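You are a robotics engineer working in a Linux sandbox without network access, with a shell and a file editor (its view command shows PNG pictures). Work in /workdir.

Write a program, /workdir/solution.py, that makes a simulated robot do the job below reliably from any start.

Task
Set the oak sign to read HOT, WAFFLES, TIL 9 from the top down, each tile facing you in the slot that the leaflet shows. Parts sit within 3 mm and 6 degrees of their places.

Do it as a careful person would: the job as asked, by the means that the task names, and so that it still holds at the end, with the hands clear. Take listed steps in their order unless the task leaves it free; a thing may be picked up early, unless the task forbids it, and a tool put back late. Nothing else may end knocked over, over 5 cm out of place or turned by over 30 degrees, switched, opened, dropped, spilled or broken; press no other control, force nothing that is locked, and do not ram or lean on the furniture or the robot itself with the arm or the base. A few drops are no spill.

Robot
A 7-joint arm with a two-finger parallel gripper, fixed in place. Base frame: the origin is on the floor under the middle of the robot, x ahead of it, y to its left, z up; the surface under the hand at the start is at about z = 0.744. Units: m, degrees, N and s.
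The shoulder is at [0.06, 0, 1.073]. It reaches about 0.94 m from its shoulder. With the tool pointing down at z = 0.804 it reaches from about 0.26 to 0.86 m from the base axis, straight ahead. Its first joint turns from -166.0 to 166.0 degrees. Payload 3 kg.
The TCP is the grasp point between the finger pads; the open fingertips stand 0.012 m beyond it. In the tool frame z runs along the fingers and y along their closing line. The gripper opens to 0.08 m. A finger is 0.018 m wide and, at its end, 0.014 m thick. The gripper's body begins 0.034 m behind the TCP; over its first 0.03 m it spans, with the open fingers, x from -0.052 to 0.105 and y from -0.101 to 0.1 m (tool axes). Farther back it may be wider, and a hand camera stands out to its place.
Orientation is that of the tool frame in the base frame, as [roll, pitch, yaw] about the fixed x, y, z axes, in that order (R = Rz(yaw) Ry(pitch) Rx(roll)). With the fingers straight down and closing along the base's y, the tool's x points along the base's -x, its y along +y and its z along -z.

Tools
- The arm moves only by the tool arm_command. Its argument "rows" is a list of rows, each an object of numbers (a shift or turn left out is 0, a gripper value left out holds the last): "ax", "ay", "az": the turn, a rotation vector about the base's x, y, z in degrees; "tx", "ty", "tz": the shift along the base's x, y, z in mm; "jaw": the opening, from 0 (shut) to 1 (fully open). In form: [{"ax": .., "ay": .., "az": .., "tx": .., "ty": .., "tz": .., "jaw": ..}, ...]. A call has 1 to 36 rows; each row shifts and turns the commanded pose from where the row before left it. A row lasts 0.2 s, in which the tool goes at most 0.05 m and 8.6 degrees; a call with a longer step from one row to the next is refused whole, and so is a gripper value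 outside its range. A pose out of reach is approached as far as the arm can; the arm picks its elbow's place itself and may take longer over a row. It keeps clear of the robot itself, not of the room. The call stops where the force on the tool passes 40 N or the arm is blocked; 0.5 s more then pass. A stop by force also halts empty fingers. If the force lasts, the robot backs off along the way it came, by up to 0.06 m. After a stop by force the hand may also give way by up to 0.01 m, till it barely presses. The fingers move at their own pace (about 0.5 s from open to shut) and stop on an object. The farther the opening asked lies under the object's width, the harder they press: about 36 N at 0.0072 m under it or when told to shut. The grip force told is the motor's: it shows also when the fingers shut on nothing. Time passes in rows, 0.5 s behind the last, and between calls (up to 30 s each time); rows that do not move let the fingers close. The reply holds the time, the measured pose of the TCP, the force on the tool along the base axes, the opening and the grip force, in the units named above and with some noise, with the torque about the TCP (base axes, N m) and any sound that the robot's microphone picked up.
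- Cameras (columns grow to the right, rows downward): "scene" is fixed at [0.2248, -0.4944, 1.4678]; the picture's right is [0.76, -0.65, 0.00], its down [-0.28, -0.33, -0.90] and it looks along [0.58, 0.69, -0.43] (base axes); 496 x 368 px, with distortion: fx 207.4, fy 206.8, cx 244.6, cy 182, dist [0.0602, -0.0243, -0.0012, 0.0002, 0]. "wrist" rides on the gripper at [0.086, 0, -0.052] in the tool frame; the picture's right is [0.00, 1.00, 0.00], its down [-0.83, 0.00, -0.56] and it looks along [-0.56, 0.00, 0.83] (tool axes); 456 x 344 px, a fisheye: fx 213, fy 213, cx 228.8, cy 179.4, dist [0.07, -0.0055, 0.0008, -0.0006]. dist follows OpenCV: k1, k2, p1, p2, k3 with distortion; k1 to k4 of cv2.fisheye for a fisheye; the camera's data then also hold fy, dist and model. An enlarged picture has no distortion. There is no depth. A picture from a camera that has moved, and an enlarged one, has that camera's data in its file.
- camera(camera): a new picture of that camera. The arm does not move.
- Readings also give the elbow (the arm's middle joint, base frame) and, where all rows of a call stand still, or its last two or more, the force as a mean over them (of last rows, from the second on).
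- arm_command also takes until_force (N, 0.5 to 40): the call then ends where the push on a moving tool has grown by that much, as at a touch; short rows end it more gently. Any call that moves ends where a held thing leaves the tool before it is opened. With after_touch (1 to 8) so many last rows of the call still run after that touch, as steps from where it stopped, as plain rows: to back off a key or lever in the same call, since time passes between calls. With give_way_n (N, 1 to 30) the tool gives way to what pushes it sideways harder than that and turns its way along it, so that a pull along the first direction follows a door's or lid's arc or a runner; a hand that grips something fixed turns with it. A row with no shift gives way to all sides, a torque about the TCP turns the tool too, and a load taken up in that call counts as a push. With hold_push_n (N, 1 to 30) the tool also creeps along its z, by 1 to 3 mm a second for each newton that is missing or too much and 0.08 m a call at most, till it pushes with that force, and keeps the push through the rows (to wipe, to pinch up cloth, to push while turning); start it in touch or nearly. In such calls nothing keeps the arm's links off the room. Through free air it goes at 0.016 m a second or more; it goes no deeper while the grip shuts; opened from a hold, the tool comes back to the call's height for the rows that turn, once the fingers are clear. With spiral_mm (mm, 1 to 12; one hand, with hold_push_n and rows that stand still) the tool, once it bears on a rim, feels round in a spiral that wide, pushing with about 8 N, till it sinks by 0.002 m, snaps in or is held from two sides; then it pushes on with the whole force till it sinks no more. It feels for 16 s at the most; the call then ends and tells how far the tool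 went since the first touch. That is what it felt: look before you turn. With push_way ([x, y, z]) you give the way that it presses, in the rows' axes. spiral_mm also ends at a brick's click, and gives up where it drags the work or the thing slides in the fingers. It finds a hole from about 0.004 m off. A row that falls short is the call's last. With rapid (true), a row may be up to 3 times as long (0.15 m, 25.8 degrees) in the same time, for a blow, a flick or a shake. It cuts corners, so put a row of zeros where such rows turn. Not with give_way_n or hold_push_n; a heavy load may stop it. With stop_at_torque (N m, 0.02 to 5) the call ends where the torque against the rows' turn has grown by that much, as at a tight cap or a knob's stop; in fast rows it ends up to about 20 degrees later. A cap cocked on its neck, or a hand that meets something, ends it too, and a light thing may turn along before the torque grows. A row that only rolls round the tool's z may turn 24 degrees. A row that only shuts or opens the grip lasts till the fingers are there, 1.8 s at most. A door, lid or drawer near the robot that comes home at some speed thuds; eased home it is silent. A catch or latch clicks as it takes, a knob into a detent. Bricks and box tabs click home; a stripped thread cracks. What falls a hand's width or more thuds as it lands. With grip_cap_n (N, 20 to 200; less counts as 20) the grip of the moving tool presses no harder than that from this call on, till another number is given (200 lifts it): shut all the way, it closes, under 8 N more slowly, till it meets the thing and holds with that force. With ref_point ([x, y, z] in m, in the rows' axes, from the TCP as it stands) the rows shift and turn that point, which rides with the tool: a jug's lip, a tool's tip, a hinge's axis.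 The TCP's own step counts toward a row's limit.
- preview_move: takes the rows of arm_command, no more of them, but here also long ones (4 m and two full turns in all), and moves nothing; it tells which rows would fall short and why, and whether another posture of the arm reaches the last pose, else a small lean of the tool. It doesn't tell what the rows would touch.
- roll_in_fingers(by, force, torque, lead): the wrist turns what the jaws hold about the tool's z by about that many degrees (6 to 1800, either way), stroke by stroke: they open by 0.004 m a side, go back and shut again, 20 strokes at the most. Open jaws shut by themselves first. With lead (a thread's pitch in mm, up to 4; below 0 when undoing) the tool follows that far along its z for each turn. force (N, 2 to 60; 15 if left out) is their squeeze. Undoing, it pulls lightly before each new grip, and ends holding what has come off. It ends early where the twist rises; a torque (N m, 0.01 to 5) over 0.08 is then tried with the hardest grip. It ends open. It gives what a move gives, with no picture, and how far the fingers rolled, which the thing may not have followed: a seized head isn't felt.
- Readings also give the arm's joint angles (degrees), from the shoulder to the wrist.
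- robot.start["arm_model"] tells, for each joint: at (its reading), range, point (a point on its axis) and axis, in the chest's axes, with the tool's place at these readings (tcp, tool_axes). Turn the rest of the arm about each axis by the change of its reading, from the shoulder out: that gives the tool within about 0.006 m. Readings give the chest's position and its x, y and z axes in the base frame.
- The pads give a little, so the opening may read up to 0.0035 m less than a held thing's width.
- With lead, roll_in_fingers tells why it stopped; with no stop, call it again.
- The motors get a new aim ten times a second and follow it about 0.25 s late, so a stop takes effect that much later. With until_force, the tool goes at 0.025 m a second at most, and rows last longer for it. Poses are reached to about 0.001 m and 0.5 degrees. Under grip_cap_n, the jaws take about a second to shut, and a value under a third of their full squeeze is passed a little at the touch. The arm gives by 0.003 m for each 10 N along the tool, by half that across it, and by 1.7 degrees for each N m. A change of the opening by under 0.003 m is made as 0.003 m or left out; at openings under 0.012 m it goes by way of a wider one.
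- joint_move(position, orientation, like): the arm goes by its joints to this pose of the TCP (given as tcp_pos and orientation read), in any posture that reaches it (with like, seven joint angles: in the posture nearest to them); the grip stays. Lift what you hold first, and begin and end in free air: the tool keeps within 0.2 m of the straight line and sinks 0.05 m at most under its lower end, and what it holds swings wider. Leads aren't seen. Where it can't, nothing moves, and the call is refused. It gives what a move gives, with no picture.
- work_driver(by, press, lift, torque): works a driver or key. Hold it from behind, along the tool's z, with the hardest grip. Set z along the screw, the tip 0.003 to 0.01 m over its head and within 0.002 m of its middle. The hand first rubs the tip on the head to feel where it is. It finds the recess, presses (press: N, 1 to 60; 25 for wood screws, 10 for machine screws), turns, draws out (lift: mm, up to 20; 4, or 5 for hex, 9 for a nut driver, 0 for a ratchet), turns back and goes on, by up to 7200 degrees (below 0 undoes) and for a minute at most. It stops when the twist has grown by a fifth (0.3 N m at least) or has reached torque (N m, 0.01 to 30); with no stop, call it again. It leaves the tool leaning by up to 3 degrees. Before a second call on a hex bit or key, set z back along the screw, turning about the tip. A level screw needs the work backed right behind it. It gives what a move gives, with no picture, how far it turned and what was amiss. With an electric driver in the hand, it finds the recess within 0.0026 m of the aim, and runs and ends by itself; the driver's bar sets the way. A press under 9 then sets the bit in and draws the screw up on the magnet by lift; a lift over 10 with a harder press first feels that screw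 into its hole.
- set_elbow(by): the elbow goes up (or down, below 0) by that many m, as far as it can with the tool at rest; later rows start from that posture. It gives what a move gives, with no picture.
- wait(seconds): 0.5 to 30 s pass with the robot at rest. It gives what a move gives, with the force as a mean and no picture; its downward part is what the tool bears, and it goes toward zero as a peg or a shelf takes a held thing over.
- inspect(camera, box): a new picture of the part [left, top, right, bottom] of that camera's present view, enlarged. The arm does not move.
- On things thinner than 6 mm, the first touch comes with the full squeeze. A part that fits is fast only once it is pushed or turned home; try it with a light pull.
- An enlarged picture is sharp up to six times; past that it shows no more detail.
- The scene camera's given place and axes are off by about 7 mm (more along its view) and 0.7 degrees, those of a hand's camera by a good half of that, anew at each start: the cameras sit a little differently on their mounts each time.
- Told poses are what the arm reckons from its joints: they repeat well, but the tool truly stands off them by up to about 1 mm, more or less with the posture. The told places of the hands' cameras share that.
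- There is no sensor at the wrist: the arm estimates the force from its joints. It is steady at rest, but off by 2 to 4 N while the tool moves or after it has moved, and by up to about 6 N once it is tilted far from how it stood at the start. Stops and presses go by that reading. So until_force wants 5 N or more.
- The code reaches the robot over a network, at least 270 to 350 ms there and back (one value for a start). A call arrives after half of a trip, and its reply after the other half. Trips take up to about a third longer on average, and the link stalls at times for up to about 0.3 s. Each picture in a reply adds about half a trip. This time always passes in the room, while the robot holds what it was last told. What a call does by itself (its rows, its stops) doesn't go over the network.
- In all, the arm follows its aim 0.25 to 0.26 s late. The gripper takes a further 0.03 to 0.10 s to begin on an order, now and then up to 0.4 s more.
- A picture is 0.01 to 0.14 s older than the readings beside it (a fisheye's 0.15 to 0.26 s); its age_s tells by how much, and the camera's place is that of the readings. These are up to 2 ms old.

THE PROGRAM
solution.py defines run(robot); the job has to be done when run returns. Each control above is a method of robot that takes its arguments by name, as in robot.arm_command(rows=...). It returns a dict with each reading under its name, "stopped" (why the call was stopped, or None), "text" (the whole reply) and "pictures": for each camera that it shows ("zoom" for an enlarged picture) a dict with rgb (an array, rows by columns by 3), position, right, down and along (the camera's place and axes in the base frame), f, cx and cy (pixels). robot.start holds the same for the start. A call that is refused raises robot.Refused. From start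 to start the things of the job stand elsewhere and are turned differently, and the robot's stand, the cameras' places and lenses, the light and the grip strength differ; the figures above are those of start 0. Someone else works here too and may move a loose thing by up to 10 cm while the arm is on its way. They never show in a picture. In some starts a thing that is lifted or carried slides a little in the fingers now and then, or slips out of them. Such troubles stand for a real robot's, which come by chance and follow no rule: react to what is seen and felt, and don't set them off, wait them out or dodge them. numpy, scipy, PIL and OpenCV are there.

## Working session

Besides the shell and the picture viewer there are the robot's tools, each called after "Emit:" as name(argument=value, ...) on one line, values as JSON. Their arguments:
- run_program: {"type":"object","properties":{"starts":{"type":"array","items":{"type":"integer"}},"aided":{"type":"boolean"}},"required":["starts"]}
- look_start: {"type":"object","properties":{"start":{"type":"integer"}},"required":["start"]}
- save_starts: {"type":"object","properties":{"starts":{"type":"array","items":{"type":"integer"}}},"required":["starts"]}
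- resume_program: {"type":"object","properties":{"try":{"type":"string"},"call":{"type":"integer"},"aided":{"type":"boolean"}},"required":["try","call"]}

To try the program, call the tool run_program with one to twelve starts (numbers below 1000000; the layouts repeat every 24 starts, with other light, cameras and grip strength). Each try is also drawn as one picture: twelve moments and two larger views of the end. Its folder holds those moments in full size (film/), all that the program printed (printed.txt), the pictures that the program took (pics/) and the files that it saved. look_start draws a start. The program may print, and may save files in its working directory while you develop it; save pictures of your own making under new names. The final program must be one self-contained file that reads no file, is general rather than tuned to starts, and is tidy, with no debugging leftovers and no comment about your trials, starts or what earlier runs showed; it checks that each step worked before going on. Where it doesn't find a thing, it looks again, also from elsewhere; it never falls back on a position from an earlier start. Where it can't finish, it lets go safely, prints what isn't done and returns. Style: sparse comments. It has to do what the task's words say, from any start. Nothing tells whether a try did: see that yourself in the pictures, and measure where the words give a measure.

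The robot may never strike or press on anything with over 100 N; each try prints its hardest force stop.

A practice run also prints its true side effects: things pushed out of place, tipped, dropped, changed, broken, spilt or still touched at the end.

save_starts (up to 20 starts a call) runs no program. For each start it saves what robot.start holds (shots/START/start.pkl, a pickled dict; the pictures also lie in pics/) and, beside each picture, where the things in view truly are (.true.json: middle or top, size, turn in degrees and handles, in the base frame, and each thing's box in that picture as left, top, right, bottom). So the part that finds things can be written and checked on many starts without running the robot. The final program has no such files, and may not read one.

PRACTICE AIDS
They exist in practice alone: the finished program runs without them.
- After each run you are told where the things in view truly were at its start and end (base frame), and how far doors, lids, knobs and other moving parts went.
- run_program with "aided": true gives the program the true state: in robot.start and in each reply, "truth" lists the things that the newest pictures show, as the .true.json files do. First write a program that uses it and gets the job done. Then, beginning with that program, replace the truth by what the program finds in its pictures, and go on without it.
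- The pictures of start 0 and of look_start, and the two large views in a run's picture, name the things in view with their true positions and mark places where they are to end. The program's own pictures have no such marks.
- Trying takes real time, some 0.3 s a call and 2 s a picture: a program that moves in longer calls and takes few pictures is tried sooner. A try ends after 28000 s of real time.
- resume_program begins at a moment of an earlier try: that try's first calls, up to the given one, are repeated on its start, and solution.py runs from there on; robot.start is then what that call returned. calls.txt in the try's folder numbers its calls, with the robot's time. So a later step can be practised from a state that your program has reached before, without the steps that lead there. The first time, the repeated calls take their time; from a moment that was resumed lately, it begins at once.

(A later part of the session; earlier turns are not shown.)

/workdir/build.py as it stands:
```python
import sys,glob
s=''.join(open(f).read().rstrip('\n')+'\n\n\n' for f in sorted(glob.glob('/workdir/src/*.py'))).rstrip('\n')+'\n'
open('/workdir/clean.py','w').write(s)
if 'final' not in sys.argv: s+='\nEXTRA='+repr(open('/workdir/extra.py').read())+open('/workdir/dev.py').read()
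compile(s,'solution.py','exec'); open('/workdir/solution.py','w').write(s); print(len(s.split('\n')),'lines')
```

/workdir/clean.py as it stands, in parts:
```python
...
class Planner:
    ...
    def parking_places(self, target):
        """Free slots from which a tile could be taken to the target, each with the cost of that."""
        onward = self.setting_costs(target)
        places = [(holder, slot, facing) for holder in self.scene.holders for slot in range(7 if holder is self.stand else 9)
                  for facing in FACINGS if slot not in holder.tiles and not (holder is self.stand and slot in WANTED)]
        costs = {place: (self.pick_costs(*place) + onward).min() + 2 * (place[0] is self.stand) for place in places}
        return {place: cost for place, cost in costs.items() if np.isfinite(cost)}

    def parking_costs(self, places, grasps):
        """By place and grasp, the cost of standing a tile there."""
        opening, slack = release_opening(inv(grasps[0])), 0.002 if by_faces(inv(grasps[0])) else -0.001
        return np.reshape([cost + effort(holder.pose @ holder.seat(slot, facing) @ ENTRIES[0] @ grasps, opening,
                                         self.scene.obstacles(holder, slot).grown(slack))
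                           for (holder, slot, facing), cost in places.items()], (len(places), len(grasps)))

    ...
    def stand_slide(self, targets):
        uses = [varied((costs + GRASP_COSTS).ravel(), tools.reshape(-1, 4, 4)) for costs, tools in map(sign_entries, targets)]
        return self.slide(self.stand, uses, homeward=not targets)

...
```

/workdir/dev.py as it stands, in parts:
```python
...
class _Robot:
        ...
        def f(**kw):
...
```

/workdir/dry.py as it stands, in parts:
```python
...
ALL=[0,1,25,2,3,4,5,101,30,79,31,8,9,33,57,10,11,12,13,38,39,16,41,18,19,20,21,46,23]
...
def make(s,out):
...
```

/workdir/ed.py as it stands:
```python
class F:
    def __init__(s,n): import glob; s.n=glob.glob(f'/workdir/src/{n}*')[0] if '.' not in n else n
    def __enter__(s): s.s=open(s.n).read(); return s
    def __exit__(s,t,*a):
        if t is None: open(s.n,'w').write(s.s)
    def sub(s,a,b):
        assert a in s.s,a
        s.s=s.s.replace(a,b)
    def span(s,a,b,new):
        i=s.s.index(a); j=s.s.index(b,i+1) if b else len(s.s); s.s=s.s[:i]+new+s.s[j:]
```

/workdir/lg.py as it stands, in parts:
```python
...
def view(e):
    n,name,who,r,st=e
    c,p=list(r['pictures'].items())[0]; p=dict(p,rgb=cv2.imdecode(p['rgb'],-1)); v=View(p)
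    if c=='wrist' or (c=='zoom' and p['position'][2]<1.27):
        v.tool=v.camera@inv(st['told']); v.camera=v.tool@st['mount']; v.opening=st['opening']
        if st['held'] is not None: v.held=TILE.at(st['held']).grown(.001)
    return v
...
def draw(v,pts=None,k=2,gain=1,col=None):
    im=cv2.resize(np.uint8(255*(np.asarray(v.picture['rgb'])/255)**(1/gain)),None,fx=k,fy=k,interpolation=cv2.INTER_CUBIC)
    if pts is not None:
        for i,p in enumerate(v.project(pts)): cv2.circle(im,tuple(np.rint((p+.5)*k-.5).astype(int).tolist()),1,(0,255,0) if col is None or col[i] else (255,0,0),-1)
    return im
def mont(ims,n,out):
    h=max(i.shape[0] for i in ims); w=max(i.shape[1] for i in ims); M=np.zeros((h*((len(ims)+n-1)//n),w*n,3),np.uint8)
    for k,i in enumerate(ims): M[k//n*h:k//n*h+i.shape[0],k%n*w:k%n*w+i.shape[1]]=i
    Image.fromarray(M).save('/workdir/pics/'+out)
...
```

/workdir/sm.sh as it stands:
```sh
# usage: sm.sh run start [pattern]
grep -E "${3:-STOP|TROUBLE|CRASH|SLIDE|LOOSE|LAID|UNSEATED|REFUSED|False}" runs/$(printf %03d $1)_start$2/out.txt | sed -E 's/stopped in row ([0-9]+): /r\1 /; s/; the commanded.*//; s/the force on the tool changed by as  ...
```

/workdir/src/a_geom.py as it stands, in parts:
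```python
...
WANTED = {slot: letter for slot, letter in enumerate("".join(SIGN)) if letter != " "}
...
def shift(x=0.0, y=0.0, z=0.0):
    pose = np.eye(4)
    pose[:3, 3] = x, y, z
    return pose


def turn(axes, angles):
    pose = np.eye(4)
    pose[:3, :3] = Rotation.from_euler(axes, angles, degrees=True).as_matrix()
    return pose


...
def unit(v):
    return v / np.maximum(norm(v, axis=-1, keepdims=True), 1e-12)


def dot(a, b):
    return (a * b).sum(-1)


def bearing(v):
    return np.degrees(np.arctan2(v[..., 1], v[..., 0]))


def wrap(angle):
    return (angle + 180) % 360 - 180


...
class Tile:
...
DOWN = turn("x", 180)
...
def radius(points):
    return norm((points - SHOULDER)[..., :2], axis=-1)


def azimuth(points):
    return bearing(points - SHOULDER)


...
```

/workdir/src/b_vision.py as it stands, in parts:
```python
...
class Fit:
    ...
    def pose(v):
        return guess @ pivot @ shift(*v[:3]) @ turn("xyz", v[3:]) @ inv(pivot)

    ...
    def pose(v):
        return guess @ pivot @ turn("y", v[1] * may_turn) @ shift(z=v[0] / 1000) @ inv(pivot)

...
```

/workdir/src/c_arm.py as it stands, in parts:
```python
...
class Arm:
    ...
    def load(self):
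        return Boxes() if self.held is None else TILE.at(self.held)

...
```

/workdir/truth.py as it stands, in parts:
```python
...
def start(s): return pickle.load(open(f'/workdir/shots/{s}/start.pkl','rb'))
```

```bash
cd /workdir && for s in 1 3 23; do echo == $s; sh sm.sh 18 $s 'STOP|TROUBLE|CRASH|SLIDE|loose_grasp|LAID|REFUSED|\] pick|draw' 170 | head -32; done
```

```text
== 1
[25] pick H rack 4 side 1 tilt 0 tip [ 0. -20.] 0.2s
[40] pick O rack 8 side 1 tilt 0 tip [ 0. -20.] 0.2s
[55] pick T rack 4 side 1 tilt 0 tip [ 0. -20.] 0.2s
[70] pick A rack 8 side 1 tilt 8 tip [ 0. -20.] 0.1s
[99] pick E rack 7 side 1 tilt -8 tip [ 0. -20.] 0.2s
[127] pick F rack 6 side 1 tilt 0 tip [ 0. -11.] 0.1s
[154] pick S rack 6 side 1 tilt 0 tip [ 0. -20.] 0.2s
[183] pick F rack 5 side 1 tilt 0 tip [ 0. -11.] 0.1s
[184] mv move<travel<go 16 t=364.2 err [203.2 175.3 36.2] [ 4.3 2.2 46.2] F [1.5, -0.8, -1.1] w 0.0 J [-16 25 6 104 -5 51 -52] STOP r7 the held thing left the tool
[184] TROUBLE in insert a tile slipped out of the fingers
[197] loose_grasp LOOSE at [-0. 10. 29.5] closing [ -0. -0. -10.] polar [ -13.6 0.7 0.8 -135.9 0. 0. ] open 71 1.3s
[206] lay_down LAID [ 754.3 -293.1 752.6] 0.9s
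[212] loose_grasp LOOSE at [-0. 10. 29.5] closing [ 0. -0. 10.] polar [-22.7 0.8 0.8 2.5 -0. -0. ] open 71 1.3s
[221] lay_down LAID [ 754.5 -315.6 752. ] 0.9s
[227] loose_grasp LOOSE at [-0. 10. 29.5] closing [ 0. 0. 10.] polar [-24.3 0.8 0.8 4.5 -0. -0. ] open 71 1.3s
[236] lay_down LAID [ 754.9 -312.7 751.9] 1.0s
[242] loose_grasp LOOSE at [-0. 10. 29.5] closing [ 0. -0. -10.] polar [ -24. 0.8 0.8 -175.9 -0. -0. ] open 71 1.3s
[265] loose_grasp LOOSE None 0.9s
[271] pick W rack 3 side 1 tilt 0 tip [ 0. -20.] 0.1s
[299] pick L rack 2 side 1 tilt 0 tip [ 0. -11.] 0.1s
[325] pick I rack 3 side 1 tilt 0 tip [ 0. -11.] 0.1s
[352] pick L rack 1 side 1 tilt 0 tip [ 0. -11.] 0.1s
[380] pick T rack 5 side 1 tilt 0 tip [ 0. -11.] 0.2s
[432] pick 9 rack 1 side 1 tilt 0 tip [ 0. -11.] 0.1s
== 3
[51] slide SLIDE stand grip [-66. 50. 100.] goal (545.5,470.5,737.6,105.0) got (542.9,474.2,737.7,103.7) 1.2s
[62] slide SLIDE rack grip [-57.7 0. 56.9] goal (313.8,673.9,737.6,130.9) got (310.7,671.9,737.3,133.9) 0.8s
[69] pick T rack 4 side -1 tilt 0 tip [ 0. -20.] 0.2s
[84] pick H rack 4 side -1 tilt 0 tip [ 0. -20.] 0.2s
[99] pick O rack 0 side -1 tilt 0 tip [ 0. -20.] 0.1s
[114] pick L rack 6 side -1 tilt 0 tip [ 0. -11.] 0.2s
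[129] pick W rack 5 side -1 tilt 0 tip [ 0. -20.] 0.1s
[157] pick F rack 3 side -1 tilt 0 tip [ 0. -11.] 0.2s
[172] pick A rack 0 side 1 tilt 8 tip [ 0. -20.] 0.1s
[187] pick S rack 2 side -1 tilt 0 tip [ 0. -20.] 0.1s
[202] pick E rack 1 side -1 tilt -8 tip [ 0. -20.] 0.1s
[217] pick F rack 2 side -1 tilt 0 tip [ 0. -11.] 0.1s
[232] pick 9 rack 7 side -1 tilt 0 tip [ -6. -11.] 0.1s
[247] pick T rack 3 side -1 tilt 0 tip [ 0. -11.] 0.1s
[275] pick L rack 7 side -1 tilt 0 tip [ 0. -11.] 0.1s
[302] pick I rack 5 side -1 tilt 0 tip [ 0. -11.] 0.1s
[332] slide SLIDE rack grip [ 0. 70. 57.] goal (299.3,704.6,737.6,158.0) got (302.4,704.0,737.3,155.4) 0.6s
[339] mv slide<arrange<<genexpr> 14 t=702.7 err [-21.7 -33.5 -0.8] [-0.1 0.3 -0.3] F [-1.5, -0.7, 2.3] w 0.05 J [ 37 28 0 118 0 34 -68] STOP r7 the force on the tool pass
[343] slide SLIDE stand grip [-125. 50. 100.] goal (569.5,518.5,737.6,105.0) got (550.4,485.0,737.8,104.7) 1.5s
[349] mv slide<arrange<<genexpr> 10 t=720.0 err [-19.1 -33.5 -1. ] [-0.2 0.1 0.1] F [0.3, 0.7, 2.0] w 0.05 J [ 36 28 0 118 0 35 -68] STOP r3 the force on the tool passed 
[353] slide SLIDE stand grip [-125. 50. 100.] goal (569.5,518.5,737.6,105.0) got (552.2,486.8,737.6,105.1) 1.5s
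[380] slide SLIDE stand grip [-125. 50. 100.] goal (569.5,518.5,737.6,105.0) got (569.4,514.9,737.7,106.1) 1.4s
[1045] loose_grasp LOOSE None 2.5s
[1056] loose_grasp LOOSE at [ 0.2 -0. 29. ] closing [ 0. -10. 0.] polar [ 49.8 0.7 0.9 -123.6 0. 0.1] open 19 1.9s
[1063] mv lay_down<put_away<step 8 t=2255.1 err [0.1 0. 8.5] [ 0.1 -0.1 -0.1] F [-2.1, 1.5, 3.6] w 0.007 J [ 51 40 11 107 -51 43 -139] STOP r8 touch
[1065] lay_down LAID [396.1 520.3 773.5] 5.8s
[1073] loose_grasp LOOSE at [-0. 11.9 29.5] closing [-0. -0. 10.] polar [ 57.4 0.6 0.8 -177.6 0.6 -15. ] open 71 1.3s
[1083] lay_down LAID [394.1 523.6 742.3] 1.2s
[1090] loose_grasp LOOSE at [ 0. 10. 29.5] closing [-0. 0. 10.] polar [ 57.4 0.6 0.8 -257.1 0. -0. ] open 71 1.0s
[1101] lay_down LAID [393.2 494.9 742.5] 1.0s
[1107] loose_grasp LOOSE at [ 0. 10. 29.5] closing [-0. -0. 10.] polar [ 56. 0.6 0.8 -255.8 0. -0. ] open 71 1.4s
[1118] lay_down LAID [393.2 492.7 741.9] 0.9s
== 23
[35] slide SLIDE stand grip [-125. 50. 100.] goal (732.8,-12.8,745.0,4.7) got (746.5,-12.6,744.5,3.8) 1.1s
[43] pick H rack 4 side 1 tilt 0 tip [ 0. -20.] 0.2s
[61] pick T rack 4 side -1 tilt 0 tip [ 0. -20.] 0.2s
[76] pick O rack 0 side 1 tilt 8 tip [ 0. -20.] 0.1s
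[94] pick L rack 6 side 1 tilt 0 tip [ 0. -11.] 0.1s
[113] pick F rack 3 side 1 tilt 0 tip [ 0. -11.] 0.2s
[131] pick W rack 5 side -1 tilt 0 tip [ 0. -20.] 0.2s
[158] pick A rack 0 side 1 tilt 8 tip [ 0. -20.] 0.1s
[177] pick S rack 2 side -1 tilt 8 tip [ 0. -20.] 0.1s
[206] pick E rack 1 side 1 tilt 0 tip [ 6. -20.] 0.1s
[226] loose_grasp LOOSE at [-0. 0. 3.] closing [-0. 10. 0.] polar [ -1.5 0.8 0.9 -174.4 0.1 0. ] open 19 1.6s
[233] mv lay_down<put_away<step 8 t=520.4 err [0.2 0.2 5.5] [ 0.1 -0.2 -0.3] F [-1.0, 0.1, 1.1] w 0.006 J [ 14 18 -27 145 68 36 -54] STOP r8 touch
[235] lay_down LAID [484.9 -69.3 778. ] 3.8s
[243] loose_grasp LOOSE at [-0. 13. 35.] closing [10. 0. -0.] polar [ -10.3 0.4 0.8 -279.9 38.4 -6.7] open 50 1.3s
[265] pick E stand 0 side 1 tilt 0 tip [ 6. -20.] 0.2s
[283] loose_grasp LOOSE at [ 0. -0. 3.] closing [ 0. 10. 0.] polar [-1.4 0.8 0.9 5.6 0.2 0. ] open 19 1.7s
[290] mv lay_down<put_away<step 8 t=662.5 err [ 0.3 -0.1 4.8] [ 0.2 -0.2 0.2] F [-2.0, 1.7, -1.2] w 0.0062 J [-10 23 1 130 0 52 -90] STOP r8 touch
[292] lay_down LAID [485. -68.8 777.2] 4.0s
[299] loose_grasp LOOSE at [ 0. 11.9 29.5] closing [ 0. 0. 10.] polar [ -9.2 0.4 0.8 -270.6 15. -0.2] open 71 1.5s
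[308] lay_down LAID [484.6 -69.4 750.1] 1.0s
[314] loose_grasp LOOSE at [-0. 11.9 29.5] closing [ 0. 0. 10.] polar [ -9.5 0.4 0.8 -170. -2.6 14.8] open 71 1.3s
[323] lay_down LAID [485.2 -71.2 750.1] 0.9s
[329] loose_grasp LOOSE at [ 0. 11.9 29.5] closing [ -0. 0. -10.] polar [-9.8 0.4 0.8 9.9 -2.6 14.8] open 71 1.4s
[338] lay_down LAID [484.5 -73.1 750.1] 0.8s
[345] loose_grasp LOOSE at [ 0. 11.9 29.5] closing [ -0. -0. -10.] polar [ -9.7 0.4 0.8 -90.2 15. -0. ] open 71 1.2s
[355] lay_down LAID [483.2 -72.2 750.6] 1.0s
[361] loose_grasp LOOSE at [ 0. 11.9 46. ] closing [10. 0. 0.] polar [ -7.8 0.4 0.8 -101.9 14.7 -3.1] open 50 1.4s
[370] lay_down LAID [487.4 -84.3 750.1] 1.1s
[377] loose_grasp LOOSE at [-0. 11.9 35. ] closing [10. 0. 0.] polar [ -10.8 0.4 0.8 -118.8 13.1 -7.2] open 50 1.3s
[386] lay_down LAID [489. -81.2 750. ] 1.1s
[393] loose_grasp LOOSE at [ 0. 11.9 35. ] closing [-10. -0. -0.] polar [ -10.3 0.4 0.8 -299.5 13.1 -7.4] open 50 1.4s
[402] lay_down LAID [490.8 -78.6 750. ] 0.9s
```

```bash
cd /workdir && cat dry.py dry2.py; python - <<'E'
import pickle
s=pickle.load(open('shots/0/start.pkl','rb')); print(s['arm_model'])
E
```

```text
from lg import *
import sys,os,truth
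def tp(s):
    T=truth.load(s); z=T[0]['foot_top_z'][0]; g=lambda t:level(*t['centre'][:2],z,t['yaw'])
    lf=[g(t) for t in T if 'leaflet' in t['name']]
    return g(T[0]),[g([t for t in T if t['name']=='letter h tile'][0]),g([t for t in T if t['name']=='letter t tile'][1])],lf[0] if lf else None
KN={1:(10,1),25:(11,25),9:(10,9),57:(11,81),13:(11,13)}
ALL=[0,1,25,2,3,4,5,101,30,79,31,8,9,33,57,10,11,12,13,38,39,16,41,18,19,20,21,46,23]
def layout(s):
    S,R,L=tp(s)
    if s in KN: L=list(load(*KN[s]).values())[-1][4]['leaflet'].copy(); L[2,3]=S[2,3]
    if s==31: a=tp(79); L=S@inv(a[0])@a[2]
    if s==5: L=level(*(S[:2,3]+.4*unit(S[:2,3])),S[2,3],bearing(S[:3,3])-90)
    if L is None: L=level(*(S[:2,3]+.45*unit(S[:2,3]@turn('z',50)[:2,:2])),S[2,3],0)
    return S,R,L
class Fake:
    Refused=Exception
    def __init__(s,k): s.start=truth.start(k); s.pose=shift(*s.start['tcp_pos'])@turn('xyz',s.start['orientation']); s.w=.08; s.t=0; s.expect=.007
    def arm_command(s,rows,**k):
        for r in rows:
            v=np.array([r.get(q,0) for q in ROW_KEYS]); assert norm(v[:3])<=50 and norm(v[3:])<=8.6
            s.pose=s.pose.copy(); s.pose[:3,3]+=v[:3]/1000; s.pose[:3,:3]=Rotation.from_rotvec(v[3:],degrees=True).as_matrix()@s.pose[:3,:3]
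            if 'jaw' in r: s.w=r['jaw']*.08 or s.expect
        s.t+=.2*len(rows)+.9
        return dict(tcp_pos=s.pose[:3,3],orientation=Rotation.from_matrix(s.pose[:3,:3]).as_euler('xyz',degrees=True),width=s.w,ft_force=[0,0,0],stopped=None,elbow=Posture(s.pose[None]).elbow[0])
def make(s,out):
    S,R,L=layout(s); rb=Fake(s); J=Job(rb); sc=J.scene; sc.table=S[2,3]; sc.stand.pose=sc.stand.home=S; sc.leaflet=L
    for p,l in zip(R,('AEFFHILLM','OPSTTW69')):
        r=new_rack(); r.pose=r.home=p; r.tiles={k:Tile(c) for k,c in enumerate(l)}; sc.racks.append(r)
    sc.survey=lambda:J.arm.rise(1.13-J.arm.aim[2,3]); sc.read_tiles=lambda *a:None; sc.check=lambda *a:True; sc.find_again=lambda h:None; J.check_grip=lambda knocked:True
    def seated(h,fs):
        k=fs[0][0]
        if not(h is sc.stand and k in WANTED): out.append(f'(park {h.name}{k})')
        return []
    sc.unseated=seated; J.arm.raise_elbow=lambda f:None
    tk=J.take
    def take(tool,expected,*a,**k): rb.expect=expected; tk(tool,expected,*a,**k)
    J.take=take; pk=J.pick; sl=J.slide
    def pick(h,k,g,t): a=round(np.degrees(np.arcsin(g[0,2]))); out.append(WANTED[t]+(f'{a:+d}' if abs(a)>9 else '')); pk(h,k,g,t)
    def slide(h,g,o,goal,*a): out.append(f'[{"S12"[sc.holders.index(h)]}:{norm((goal-h.pose)[:2,3])*1000:.0f}/{difference(h.pose,goal)[1][2]:.0f}]'); sl(h,g,o,goal,*a)
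    J.pick,J.slide=pick,slide
    return J
if __name__=='__main__':
  for s in list(map(int,sys.argv[1:])) or ALL:
    out=[]; J=make(s,out); t=time.time(); clean.print=lambda *a:out.append(a[0][:60]) if a[0][:60] not in out else None
    try: J.work()
    except Trouble as e: out.append(str(e))
    print(s,' '.join(out),'| missing',J.missing(),'off',[int(apart(h.pose,h.home)*1000) for h in J.scene.holders],f'{J.arm.robot.t:.0f}s cpu {time.time()-t:.0f}',flush=True)
from dry import *
class Done(Exception): pass
def trial(s,seed):
    rng=np.random.default_rng(seed); out=[]; J=make(s,out); sc=J.scene; clean.print=lambda *a:out.append(a[0][:50]) if a[0][:50] not in out else None
    sc.survey(); n=rng.integers(1,15); W={}
    while not(J.tile and len(J.missing())<=n):
        if not J.step(): return
    for _ in range(999):
        p=J.arm.pose[:3,3]+rng.normal(0,.07,3); p[2]=sc.ground().top(p)+.0035; T=level(*p,rng.uniform(0,360))@turn('x',90)@inv(TILE_MIDDLE)
        if TILE.gap(T[None],sc.ground().grown(-.001)+sc.dark().grown(-.001))[0]>0: break
    W['p']=T; out.clear(); letter=J.tile.letter; J.arm.held=None; J.arm.rise(.1); sc.find_loose_tile=lambda near:W['p']
    out.append(f'r={radius(p):.2f} z={(p[2]-sc.table)*1e3:.0f}')
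    lg=J.plan.loose_grasp
    def g(p,f):
        r=lg(p,f)
        if r: q=inv(p)@r[0]; out.append('xyz'[abs(q[:3,1]).argmax()]+f'{np.degrees(np.arcsin(-q[2,2])):.0f}')
        return r
    J.plan.loose_grasp=g; go=J.let_go; tk=J.take
    def take(tool,e,*a,**k): tk(tool,min((.007,.0376,.059,.05),key=lambda w:abs(w-e)) if 'slack' not in k else width(squared(inv(tool)@W['p'])),*a,**k)
    def let(o):
        T=J.arm.pose@J.arm.held@TILE_MIDDLE; W['p']=level(*T[:2,3],sc.table+.0035,bearing(T[:3,2])+90)@turn('x',90)@inv(TILE_MIDDLE); go(o)
    def rd(h,f=None):
        for k,t in h.tiles.items():
            if t.letter=='?': h.tiles[k]=Tile(letter,int(rng.choice([1,-1])))
    da=J.draw_along
    def dra(a,b): out.append(f'drag{norm((b-a)[:2,3])*1e3:.0f}/{difference(a,b)[1][2]:.0f}/lean{polar(a)[5]:.0f}'); W['p']=b@inv(a)@W['p']; da(a,b)
    J.draw_along=dra; J.let_go=let; sc.read_tiles=rd; J.take=take; t=time.time(); m=len(J.missing())
    for _ in range(30):
        try: J.step()
        except Trouble as e: clean.print(str(e))
        if len(J.missing())<m or 'loose' in out[-1]: break
    print(s,seed,'left',n,' '.join(out),f'cpu {time.time()-t:.0f}',flush=True)
if __name__=='__main__':
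    k=int(sys.argv[1])
    for s in ALL:
        if s!=79: trial(s,1000*k+s)
{'at': [38.01, -19.81, 1.38, 137.17, 0.54, 62.67, 39.09], 'range': [[-164.0, 164.0], [-99.0, 99.0], [-164.0, 164.0], [6.0, 174.0], [-164.0, 164.0], [-33.0, 179.0], [-209.0, 119.0]], 'point': [[0.06, 0.0, 0.0], [0.06, 0.0, 0.0], [-0.0244, -0.066, 0.2973], [0.0355, -0.0166, 0.3252], [0.3292, 0.2228, 0.2221], [0.3292, 0.2228, 0.2221], [0.3975, 0.2783, 0.115]], 'axis': [[0.0, 0.0, 1.0], [-0.6158, 0.7879, 0.0], [-0.2671, -0.2087, 0.9408], [-0.6336, 0.7736, -0.0082], [0.6895, 0.5598, -0.4595], [-0.6302, 0.7764, 0.0002], [-0.0005, -0.0001, -1.0]], 'slides': [False, False, False, False, False, False, False], 'tcp': [0.3975, 0.2783, 0.015], 'tool_axes': [[-1.0, 0.0005, 0.0005], [0.0005, 1.0, -0.0001], [-0.0005, -0.0001, -1.0]]}
```

```bash
cd /workdir && cp -r src src_bak18 && python - <<'E'
from ed import F
with F('a') as f:
    f.span("            forward = unit(np.cross(z, np.cross(up, ahead)))","            wrist = flange - WRIST",'''            left = np.cross(up, ahead)
            under, aside = np.cross(left, fore), dot(z, left)[:, None]
            flexed = np.maximum(dot(z, under)[:, None], np.minimum(0.3, 1.55 - 2.5 * abs(aside)))
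            out = unit(np.cross(z, flexed * left - aside * under))
''')
    f.sub("tilt - 56.5","tilt - 92")
E
python build.py; cat > t.py <<'E'
from dry import *
for s in ALL:
    out=[]; J=make(s,out); sc=J.scene; sl=J.plan.stand_slide(list(WANTED))
    if sl: sc.stand.pose=sl[2]
    sc.stand.tiles={k:Tile(l) for k,l in WANTED.items() if k<14}
    pl=J.plan.parking_places(None); line=''
    for side,tilts in ((90,(0,15,27)),(-90,(0,15,27,39,47))):
        G=np.array([shift(0,-0.013,0.046)@turn('x',90-t)@turn('z',side)@DOWN for t in tilts])
        c=J.plan.parking_costs(pl,G); line+=' | '+' '.join(str(np.isfinite(c[:,i]).sum()) for i in range(len(tilts)))
    print(s,f'r={radius(sc.stand.pose[:3,3]):.2f} rel yaw {wrap(bearing(sc.stand.pose[:3,1])-azimuth(sc.stand.pose[:3,3])):.0f}',len(pl),line,flush=True)
E
OMP_NUM_THREADS=1 python t.py
```

```text
1915 lines
0 r=0.69 rel yaw 61 10  | 2 3 3 | 0 2 2 2 2
1 r=0.54 rel yaw -56 10  | 3 3 3 | 1 2 1 2 2
25 r=0.56 rel yaw -65 10  | 3 3 3 | 1 2 1 2 2
2 r=0.65 rel yaw 13 10  | 0 0 0 | 0 0 0 0 1
3 r=0.68 rel yaw 151 8  | 0 1 1 | 0 0 0 1 2
4 r=0.66 rel yaw -103 10  | 2 3 3 | 1 2 2 2 2
5 r=0.48 rel yaw 119 10  | 4 5 4 | 1 3 2 3 3
101 r=0.68 rel yaw -70 8  | 2 3 3 | 1 1 2 2 2
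30 r=0.69 rel yaw -81 8  | 1 1 1 | 1 1 1 1 1
79 r=0.69 rel yaw -4 10  | 0 1 1 | 0 0 0 1 2
31 r=0.70 rel yaw 84 10  | 2 3 3 | 0 1 1 2 2
8 r=0.69 rel yaw -102 10  | 2 2 2 | 1 1 1 1 1
9 r=0.53 rel yaw -126 10  | 3 4 4 | 1 2 3 3 2
33 r=0.69 rel yaw 69 10  | 1 3 3 | 0 2 2 2 2
57 r=0.52 rel yaw -148 10  | 2 4 4 | 0 1 2 2 1
10 r=0.72 rel yaw 86 10  | 2 2 2 | 0 1 1 1 1
11 r=0.70 rel yaw 28 8  | 0 0 0 | 0 0 0 0 1
12 r=0.69 rel yaw 171 8  | 0 0 0 | 0 0 0 0 0
13 r=0.56 rel yaw -50 10  | 3 3 2 | 1 2 1 1 2
38 r=0.67 rel yaw 148 10  | 1 1 1 | 0 0 0 2 2
39 r=0.71 rel yaw -85 10  | 2 2 2 | 1 1 1 1 1
16 r=0.76 rel yaw 58 6  | 0 1 1 | 0 1 1 1 1
41 r=0.65 rel yaw 110 8  | 2 2 2 | 0 1 1 1 2
18 r=0.77 rel yaw 48 6  | 0 0 0 | 0 0 0 0 0
19 r=0.71 rel yaw -74 8  | 2 2 2 | 1 1 1 1 1
20 r=0.71 rel yaw 45 10  | 1 1 1 | 0 1 1 1 1
21 r=0.65 rel yaw -99 10  | 2 2 2 | 1 1 1 1 1
46 r=0.68 rel yaw 84 10  | 1 2 2 | 0 1 1 1 1
23 r=0.67 rel yaw 96 10  | 2 2 2 | 0 1 1 1 1
```

```bash
cd /workdir && cat > t.py <<'E'
from lg import *
L=load(18,13); ims=[]
for n in range(349,363):
    if L[n][1] in('inspect','camera'): ims.append(cv2.resize(draw(view(L[n]),np.array([[.2787,.1657,.7626]]),1,1.3),(450,400)))
mont(ims[:6],3,'o1.png')
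E
python t.py
```

```text
(no output)
```

View /workdir/pics/o1.png

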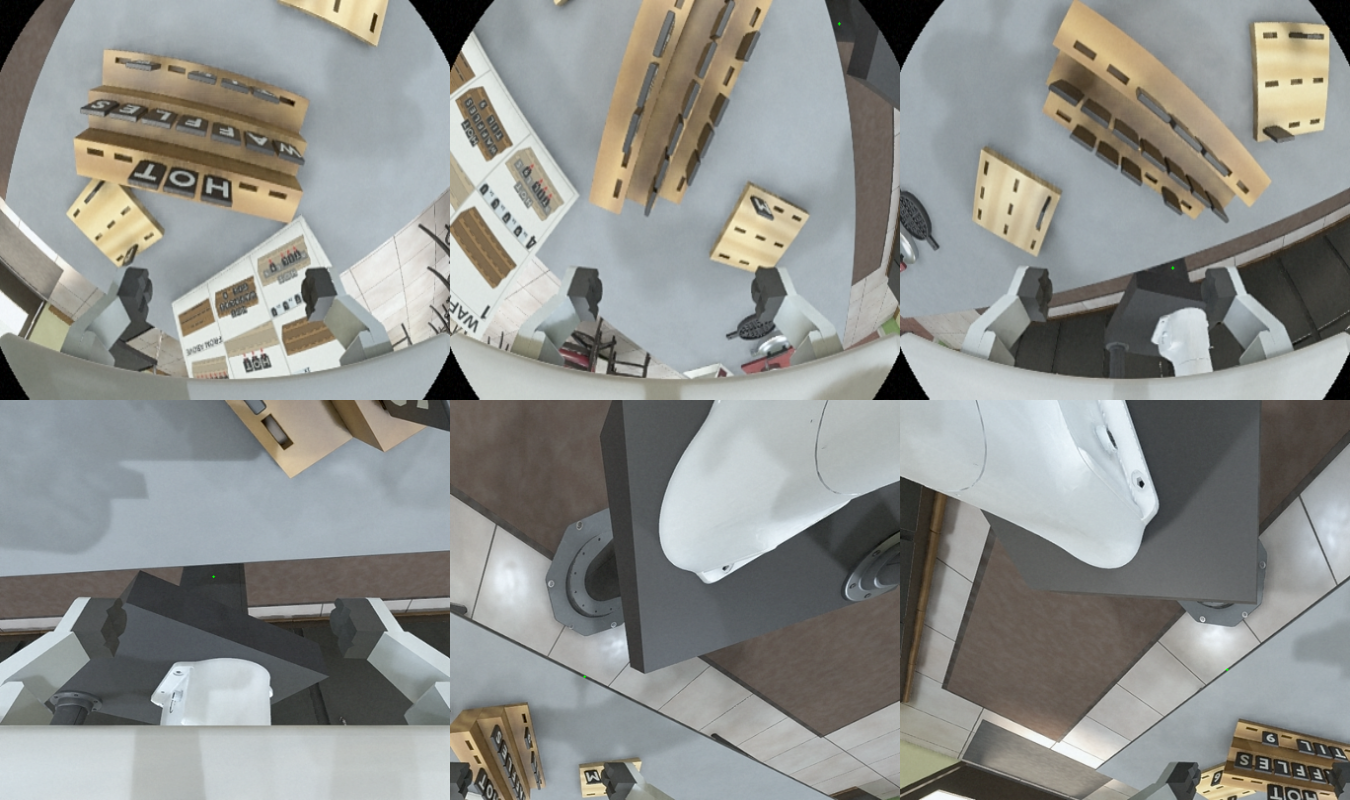

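```bash
cd /workdir && wc -l src/*.py && cat src/a_geom.py
```

```text
  358 src/a_geom.py
  495 src/b_vision.py
  114 src/c_arm.py
  299 src/d_scene.py
  293 src/e_plan.py
  273 src/f_job.py
 1832 total
"""Sets the oak sign to HOT / WAFFLES / TIL 9, row by row from the top.

Lengths are in metres, angles in degrees, and poses are 4x4 matrices in the base frame.
"""
from contextlib import suppress
from dataclasses import dataclass, field
from functools import cache, partial
from itertools import chain, product

import cv2
import numpy as np
from numpy.linalg import inv, norm
from scipy.ndimage import gaussian_filter1d, map_coordinates
from scipy.optimize import least_squares, minimize
from scipy.spatial import ConvexHull
from scipy.spatial.transform import Rotation

SIGN = ("  HOT  ", "WAFFLES", " TIL 9 ")  # slot by slot, as on the leaflet
WANTED = {slot: letter for slot, letter in enumerate("".join(SIGN)) if letter != " "}


class Trouble(Exception):
    """A step that did not work."""


# ---------------------------------------------------------------- geometry

def shift(x=0.0, y=0.0, z=0.0):
    pose = np.eye(4)
    pose[:3, 3] = x, y, z
    return pose


def turn(axes, angles):
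    pose = np.eye(4)
    pose[:3, :3] = Rotation.from_euler(axes, angles, degrees=True).as_matrix()
    return pose


def level(x, y, z, yaw):
    return shift(x, y, z) @ turn("z", yaw)


def shifts(moves):
    poses = np.tile(np.eye(4), (len(moves), 1, 1))
    poses[:, :np.shape(moves)[1], 3] = moves
    return poses


def square(span, step):
    """A level grid of points round the origin."""
    line = step * np.arange(-round(span / step), round(span / step) + 1)
    return np.stack(np.meshgrid(line, line, [0.0], indexing="ij"), -1)[:, :, 0]


def apply(pose, points):
    return np.asarray(points) @ pose[:3, :3].T + pose[:3, 3]


def unit(v):
    return v / np.maximum(norm(v, axis=-1, keepdims=True), 1e-12)


def dot(a, b):
    return (a * b).sum(-1)


def bearing(v):
    return np.degrees(np.arctan2(v[..., 1], v[..., 0]))


def wrap(angle):
    return (angle + 180) % 360 - 180


def difference(a, b):
    """Shift and rotation vector that lead from pose a to pose b."""
    return b[:3, 3] - a[:3, 3], Rotation.from_matrix(b[:3, :3] @ a[:3, :3].T).as_rotvec(degrees=True)


def blend(a, b, share):
    move, rotation = difference(a, b)
    pose = shift(*(a[:3, 3] + share * move))
    pose[:3, :3] = Rotation.from_rotvec(share * rotation, degrees=True).as_matrix() @ a[:3, :3]
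    return pose


def apart(a, b, lever=0.1):
    move, rotation = difference(a, b)
    return np.hypot(norm(move), lever * np.radians(norm(rotation)))


class Boxes:
    """A set of oriented boxes."""

    def __init__(self, frames=(), halves=()):
        self.frames = np.reshape(frames, (-1, 4, 4))
        self.halves = np.reshape(halves, (-1, 3))

    @classmethod
    def spanning(cls, *spans):
        spans = np.reshape(spans, (-1, 3, 2))
        return cls([shift(*middle) for middle in spans.mean(2)], np.ptp(spans, axis=2) / 2)

    def __add__(self, other):
        return Boxes(np.r_[self.frames, other.frames], np.r_[self.halves, other.halves])

    def at(self, pose):
        return Boxes(pose @ self.frames, self.halves)

    def grown(self, margin):
        return Boxes(self.frames, self.halves + margin)

    def local(self, points):
        axes = self.frames[:, :3, :3]
        flat = points @ axes.transpose(1, 0, 2).reshape(3, -1)
        return flat.reshape(*points.shape[:-1], len(axes), 3) - np.einsum("bi,bij->bj", self.frames[:, :3, 3], axes)

    def distance(self, points):
        return norm(np.maximum(abs(self.local(points)) - self.halves, 0), axis=-1)

    def corners(self):
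        signs = np.array(list(product((-1, 1), repeat=3)))
        return np.concatenate([apply(frame, signs * half) for frame, half in zip(self.frames, self.halves)])

    def top(self, points):
        """Height of the highest box over or under each point; for level boxes."""
        over = (abs(self.local(points)) <= self.halves)[..., :2].all(-1)
        return (over * (self.frames[:, 2, 3] + self.halves[:, 2])).max(-1)

    def first_hit(self, eye, points):
        """At what share of the way from the eye to each point a box is met."""
        start = self.local(np.asarray(eye))
        ray = self.local(points) - start
        ray[abs(ray) < 1e-9] = 1e-9
        a, b = (-self.halves - start) / ray, (self.halves - start) / ray
        enter, leave = np.minimum(a, b).max(-1), np.maximum(a, b).min(-1)
        return np.where((enter < leave) & (leave > 0), enter, np.inf).min(-1, initial=np.inf)

    def hide(self, eye, points):
        return self.first_hit(eye, points) < 1

    def gap(self, poses, other, far=0.03):
        """Least distance to the other boxes for each pose of this set (separating axes)."""
        frames = poses[:, None] @ self.frames
        near = other.distance(frames[..., :3, 3]) - norm(self.halves, axis=1)[:, None] < far
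        n, i, j = np.nonzero(near)
        a, b = frames[n, i], other.frames[j]
        axes_a, axes_b = a[:, :3, :3].transpose(0, 2, 1), b[:, :3, :3].transpose(0, 2, 1)
        crossed = np.cross(axes_a[:, :, None], axes_b[:, None]).reshape(-1, 9, 3)
        axes = unit(np.concatenate([axes_a, axes_b, crossed + 1e-7], axis=1))
        gaps = (abs(dot(axes, (b - a)[:, None, :3, 3]))
                - dot(abs(axes @ a[:, :3, :3]), self.halves[i, None])
                - dot(abs(axes @ b[:, :3, :3]), other.halves[j, None]))
        least = np.full(len(poses), far)
        np.minimum.at(least, n, gaps.max(1))
        return least


# ---------------------------------------------------------------- the things
# Each thing's frame has x to its right, y to its back and z up from its foot.

TILE_THICK, TILE_HEIGHT, TAB = 0.007, 0.059, 0.012
TILE_BODY = Boxes.spanning((-0.0188, 0.0188, -0.0035, 0.0035, TAB, TILE_HEIGHT))
TILE = TILE_BODY + Boxes.spanning((-0.013, 0.013, -0.0035, 0.0035, 0, TAB + 0.003))
TILE_MIDDLE = shift(z=0.032)
SLOT_HALF = (0.0135, 0.004)
SHEET = shift(0, -0.0965, 0.002) @ turn("x", 62)
LEAFLET = (Boxes.spanning((-0.21, 0.21, 0, 0.298, -0.003, 0)).at(SHEET)
           + Boxes.spanning((-0.21, 0.21, -0.0965, 0.0965, 0, 0.004), (-0.17, 0.17, 0, 0.07, 0, 0.17)))
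FACINGS = (1, -1)


@dataclass(eq=False)
class Tile:
    letter: str = "?"
    facing: int = 1  # -1 if it faces its holder's back
    likeness: dict = field(default_factory=dict)  # (facing, letter) -> best match so far

    def note(self, facing, matches):
        for letter, match in matches.items():
            self.likeness[facing, letter] = max(match, self.likeness.get((facing, letter), -1))
        if matches:
            second, first = sorted(self.likeness, key=self.likeness.get)[-2:]
            if self.likeness[first] > max(0.8, self.likeness[second] + 0.05):
                self.facing, self.letter = first

    def is_blank(self, facing):
        return max((match for (side, _), match in self.likeness.items() if side == facing), default=1) < 0.6


class Holder:
    """A wooden body with slots: the stand or a rack."""

    def __init__(self, name, body, mouths, pitches, depth, symmetry):
        self.name, self.body, self.pitches, self.depth, self.symmetry = name, body, pitches, depth, symmetry
        self.mouths = np.array(mouths)
        self.tiles = {}
        self.pose = self.home = None

    def seat(self, slot, facing=1):
        return shift(*self.mouths[slot]) @ shift(z=-self.depth) @ np.diag([facing, facing, 1, 1])

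    def look_alikes(self, pose):
        """The poses one slot to either side of this one."""
        return [pose @ shift(*np.multiply(side, pitch)) for pitch in self.pitches for side in (-1, 1)]

    def tile_boxes(self, without=None):
        return sum((TILE_BODY.at(self.seat(s)) for s in self.tiles if s != without), Boxes())

    def boxes(self, without=None):
        return self.body + self.tile_boxes(without)


def is_seated(pose, seat):
    foot, top = apply(inv(seat) @ pose, [(0, 0, 0), (0, 0, TILE_HEIGHT)])
    return norm(foot) < 0.0035 and norm(top[:2]) < 0.005


def new_stand():
    body = Boxes.spanning(*[(-0.168, 0.168, 0.025 - 0.05 * row, 0.075, 0, 0.104 - 0.042 * row) for row in range(3)])
    mouths = [(0.044 * column, 0.038 - 0.05 * row, 0.104 - 0.042 * row) for row in range(3) for column in range(-3, 4)]
    return Holder("stand", body, mouths, [(0.044, 0)], 0.012, 360)


def new_rack():
    mouths = [(0.056 * column, -0.07 * row, 0.0188) for row in (-1, 0, 1) for column in (-1, 0, 1)]
    body = Boxes.spanning((-0.0847, 0.0847, -0.088, 0.088, 0, 0.0188))
    rack = Holder("rack", body, mouths, [(0.056, 0), (0, 0.07)], 0.0128, 180)
    rack.tiles = {slot: Tile() for slot in range(9)}
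    return rack


# ---------------------------------------------------------------- the robot's shape

SHOULDER = np.array([0.06, 0.0, 1.073])
UPPER_ARM, FOREARM, ELBOW_OFFSET, WRIST_OFFSET, TOOL_LENGTH = 0.316, 0.384, 0.0825, 0.088, 0.207
STRETCH = 0.713  # shoulder to wrist, a little short of a straight arm
ROLL_MIDDLE, ROLL_RANGE = -45.0, 160.0
FINGERTIP, FULL_OPENING = 0.012, 0.08
DOWN = turn("x", 180)
PALM = Boxes.spanning((-0.019, 0.019, -0.101, 0.101, -0.045, -0.034), (-0.025, 0.025, -0.104, 0.104, -0.07, -0.04),
                      (-0.032, 0.032, -0.104, 0.104, -0.13, -0.06), (-0.052, -0.02, -0.03, 0.03, -0.08, -0.043))
CAMERA = (Boxes.spanning((-0.0125, 0.0125, -0.0125, 0.0125, -0.024, 0)).at(shift(0.086, 0, -0.052) @ turn("y", -34))
          + Boxes.spanning((0.02, 0.09, -0.008, 0.008, -0.09, -0.06)))


def fingers(opening):
    y = opening / 2
    one = Boxes.spanning((-0.009, 0.009, y, y + 0.0145, -0.007, FINGERTIP), (-0.0105, 0.0105, y + 0.007, y + 0.0265, -0.04, -0.006))
    return one + one.at(turn("z", 180))


def hand(opening):
    return PALM + CAMERA + fingers(opening)


def width(held):
    """The opening at which the fingers hold a tile that has this pose in the tool's frame."""
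    return np.ptp(TILE.at(held).corners()[:, 1])


def squared(held):
    """The pose in the tool's frame that a tile takes when the fingers shut on it."""
    middle = held @ shift(z=TILE_HEIGHT / 2)
    axis = middle[:3, abs(middle[1, :3]).argmax()]
    rotation = unit(np.cross(axis, [0, np.sign(axis[1]), 0])) * np.arccos(min(abs(axis[1]), 1))
    middle[:3, :3], middle[1, 3] = Rotation.from_rotvec(rotation).as_matrix() @ middle[:3, :3], 0
    return middle @ shift(z=-TILE_HEIGHT / 2)


def radius(points):
    return norm((points - SHOULDER)[..., :2], axis=-1)


def azimuth(points):
    return bearing(points - SHOULDER)


def polar(pose):
    """A tool pose as heading, radius, height, spin, and lean to the side and inward."""
    heading = azimuth(pose[:3, 3])
    axes = (turn("z", -heading) @ pose)[:3, :3]
    lean = unit(np.cross([0, 0, -1], axes[:, 2])) * np.degrees(np.arccos(min(-axes[2, 2], 1)))
    spin = bearing(Rotation.from_rotvec(-lean, degrees=True).apply(axes[:, 0]))
    return np.array([heading, radius(pose[:3, 3]), pose[2, 3], wrap(spin + 135) - 135, *lean[:2]])


def from_polar(values):
    heading, reach, height, spin, *lean = np.reshape(values, (-1, 6)).T
    turned, spun = (Rotation.from_rotvec(np.outer(angle, [0, 0, 1]), degrees=True) for angle in (heading, spin))
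    leaned = Rotation.from_rotvec(np.c_[lean[0], lean[1], 0 * spin], degrees=True)
    poses = np.tile(np.eye(4), (len(heading), 1, 1))
    poses[:, :3, :3] = (turned * leaned * spun).as_matrix()
    poses[:, :3, 3] = turned.apply(np.c_[reach, 0 * reach, height]) + [*SHOULDER[:2], 0]
    return poses @ DOWN


class Posture:
    """The elbow-up postures for an array of tool poses; the leeway widens the limits of the wrist."""

    def __init__(self, tools, leeway=0.0):
        x, z = tools[:, :3, 0], tools[:, :3, 2]
        up = np.array([0, 0, 1.0])
        flange = tools[:, :3, 3] - TOOL_LENGTH * z - SHOULDER
        a, b = np.hypot(UPPER_ARM, ELBOW_OFFSET), np.hypot(FOREARM, ELBOW_OFFSET)
        fore = ahead = unit(flange * [1, 1, 0])
        for _ in range(5):
            left = np.cross(up, ahead)
            under, aside = np.cross(left, fore), dot(z, left)[:, None]
            flexed = np.maximum(dot(z, under)[:, None], np.minimum(0.3, 1.55 - 2.5 * abs(aside)))
            out = unit(np.cross(z, flexed * left - aside * under))
            wrist = flange - WRIST_OFFSET * out
            ahead = unit(wrist * [1, 1, 0])
            self.stretch = norm(wrist, axis=1)
            d = np.clip(self.stretch, 0.1, a + b - 1e-6)[:, None]
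            slope = np.arccos(wrist[:, 2] / self.stretch)[:, None]
            upper = slope - np.arccos((a * a + d * d - b * b) / (2 * a * d))
            lower = slope + np.arccos((b * b + d * d - a * a) / (2 * b * d)) + np.arctan2(ELBOW_OFFSET, FOREARM)
            fore = ahead * np.sin(lower) + up * np.cos(lower)
        elbow = a * (ahead * np.sin(upper) + up * np.cos(upper))
        left, hinge = np.cross(up, ahead), np.cross(out, z)
        bend = np.degrees(np.arctan2(dot(fore, out), dot(fore, z)))
        self.roll = wrap(np.degrees(np.arctan2(dot(np.cross(x, out), z), -dot(out, x))) - ROLL_MIDDLE)
        self.elbow = SHOULDER + elbow
        skew, tilt = np.degrees(np.arcsin(np.clip([abs(dot(fore, hinge)), z[:, 2]], -1, 1))) + [[0], [90]]
        excess = np.max([abs(self.roll) - ROLL_RANGE, -22 - bend, bend - 150, skew - 11.5, tilt - 92], axis=0)
        self.possible = (self.stretch <= STRETCH) & (self.stretch > 0.26) & (excess <= leeway)
        balls = [(wrist, 0.052), (wrist + 0.08 * hinge, 0.052), (wrist - 0.18 * fore + 0.05 * hinge, 0.05)]
        balls += [(flange + t * z, 0.049) for t in (-0.03, 0.02, 0.065)]
        balls += [(wrist - t * fore + 0.085 * hinge, 0.042) for t in (0.06, 0.12)]
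        balls += [(wrist - t * fore, 0.065) for t in (0.22, 0.275, 0.33)]
        balls += [(elbow + t * left, 0.068) for t in (-0.055, 0, 0.055)] + [(0.75 * elbow, 0.055)]
        self.balls = SHOULDER + np.stack([middle for middle, _ in balls], axis=1)
        self.radii = np.array([size for _, size in balls])


def clearance(tools, shape, obstacles, leeway=0.0):
    """Room left round the hand and arm at each tool pose; -1 where the arm cannot take it."""
    tools = np.reshape(tools, (-1, 4, 4))
    posture = Posture(tools, leeway)
    room = np.full(len(tools), -1.0)
    ok = posture.possible
    if ok.any():
        arm = (obstacles.distance(posture.balls[ok]).min(-1) - posture.radii).min(-1)
        room[ok] = np.minimum(arm, shape.gap(tools[ok], obstacles))
    return room


def within_reach(tools):
    """The poses, drawn in toward the shoulder where they lie too far out."""
    tools = np.array(tools).reshape(-1, 4, 4)
    for _ in range(3):
        excess = np.maximum(Posture(tools).stretch - STRETCH + 0.0005, 0)
        tools[:, :2, 3] -= 1.05 * excess[:, None] * unit(tools[:, :2, 3] - SHOULDER[:2])
    return tools
```

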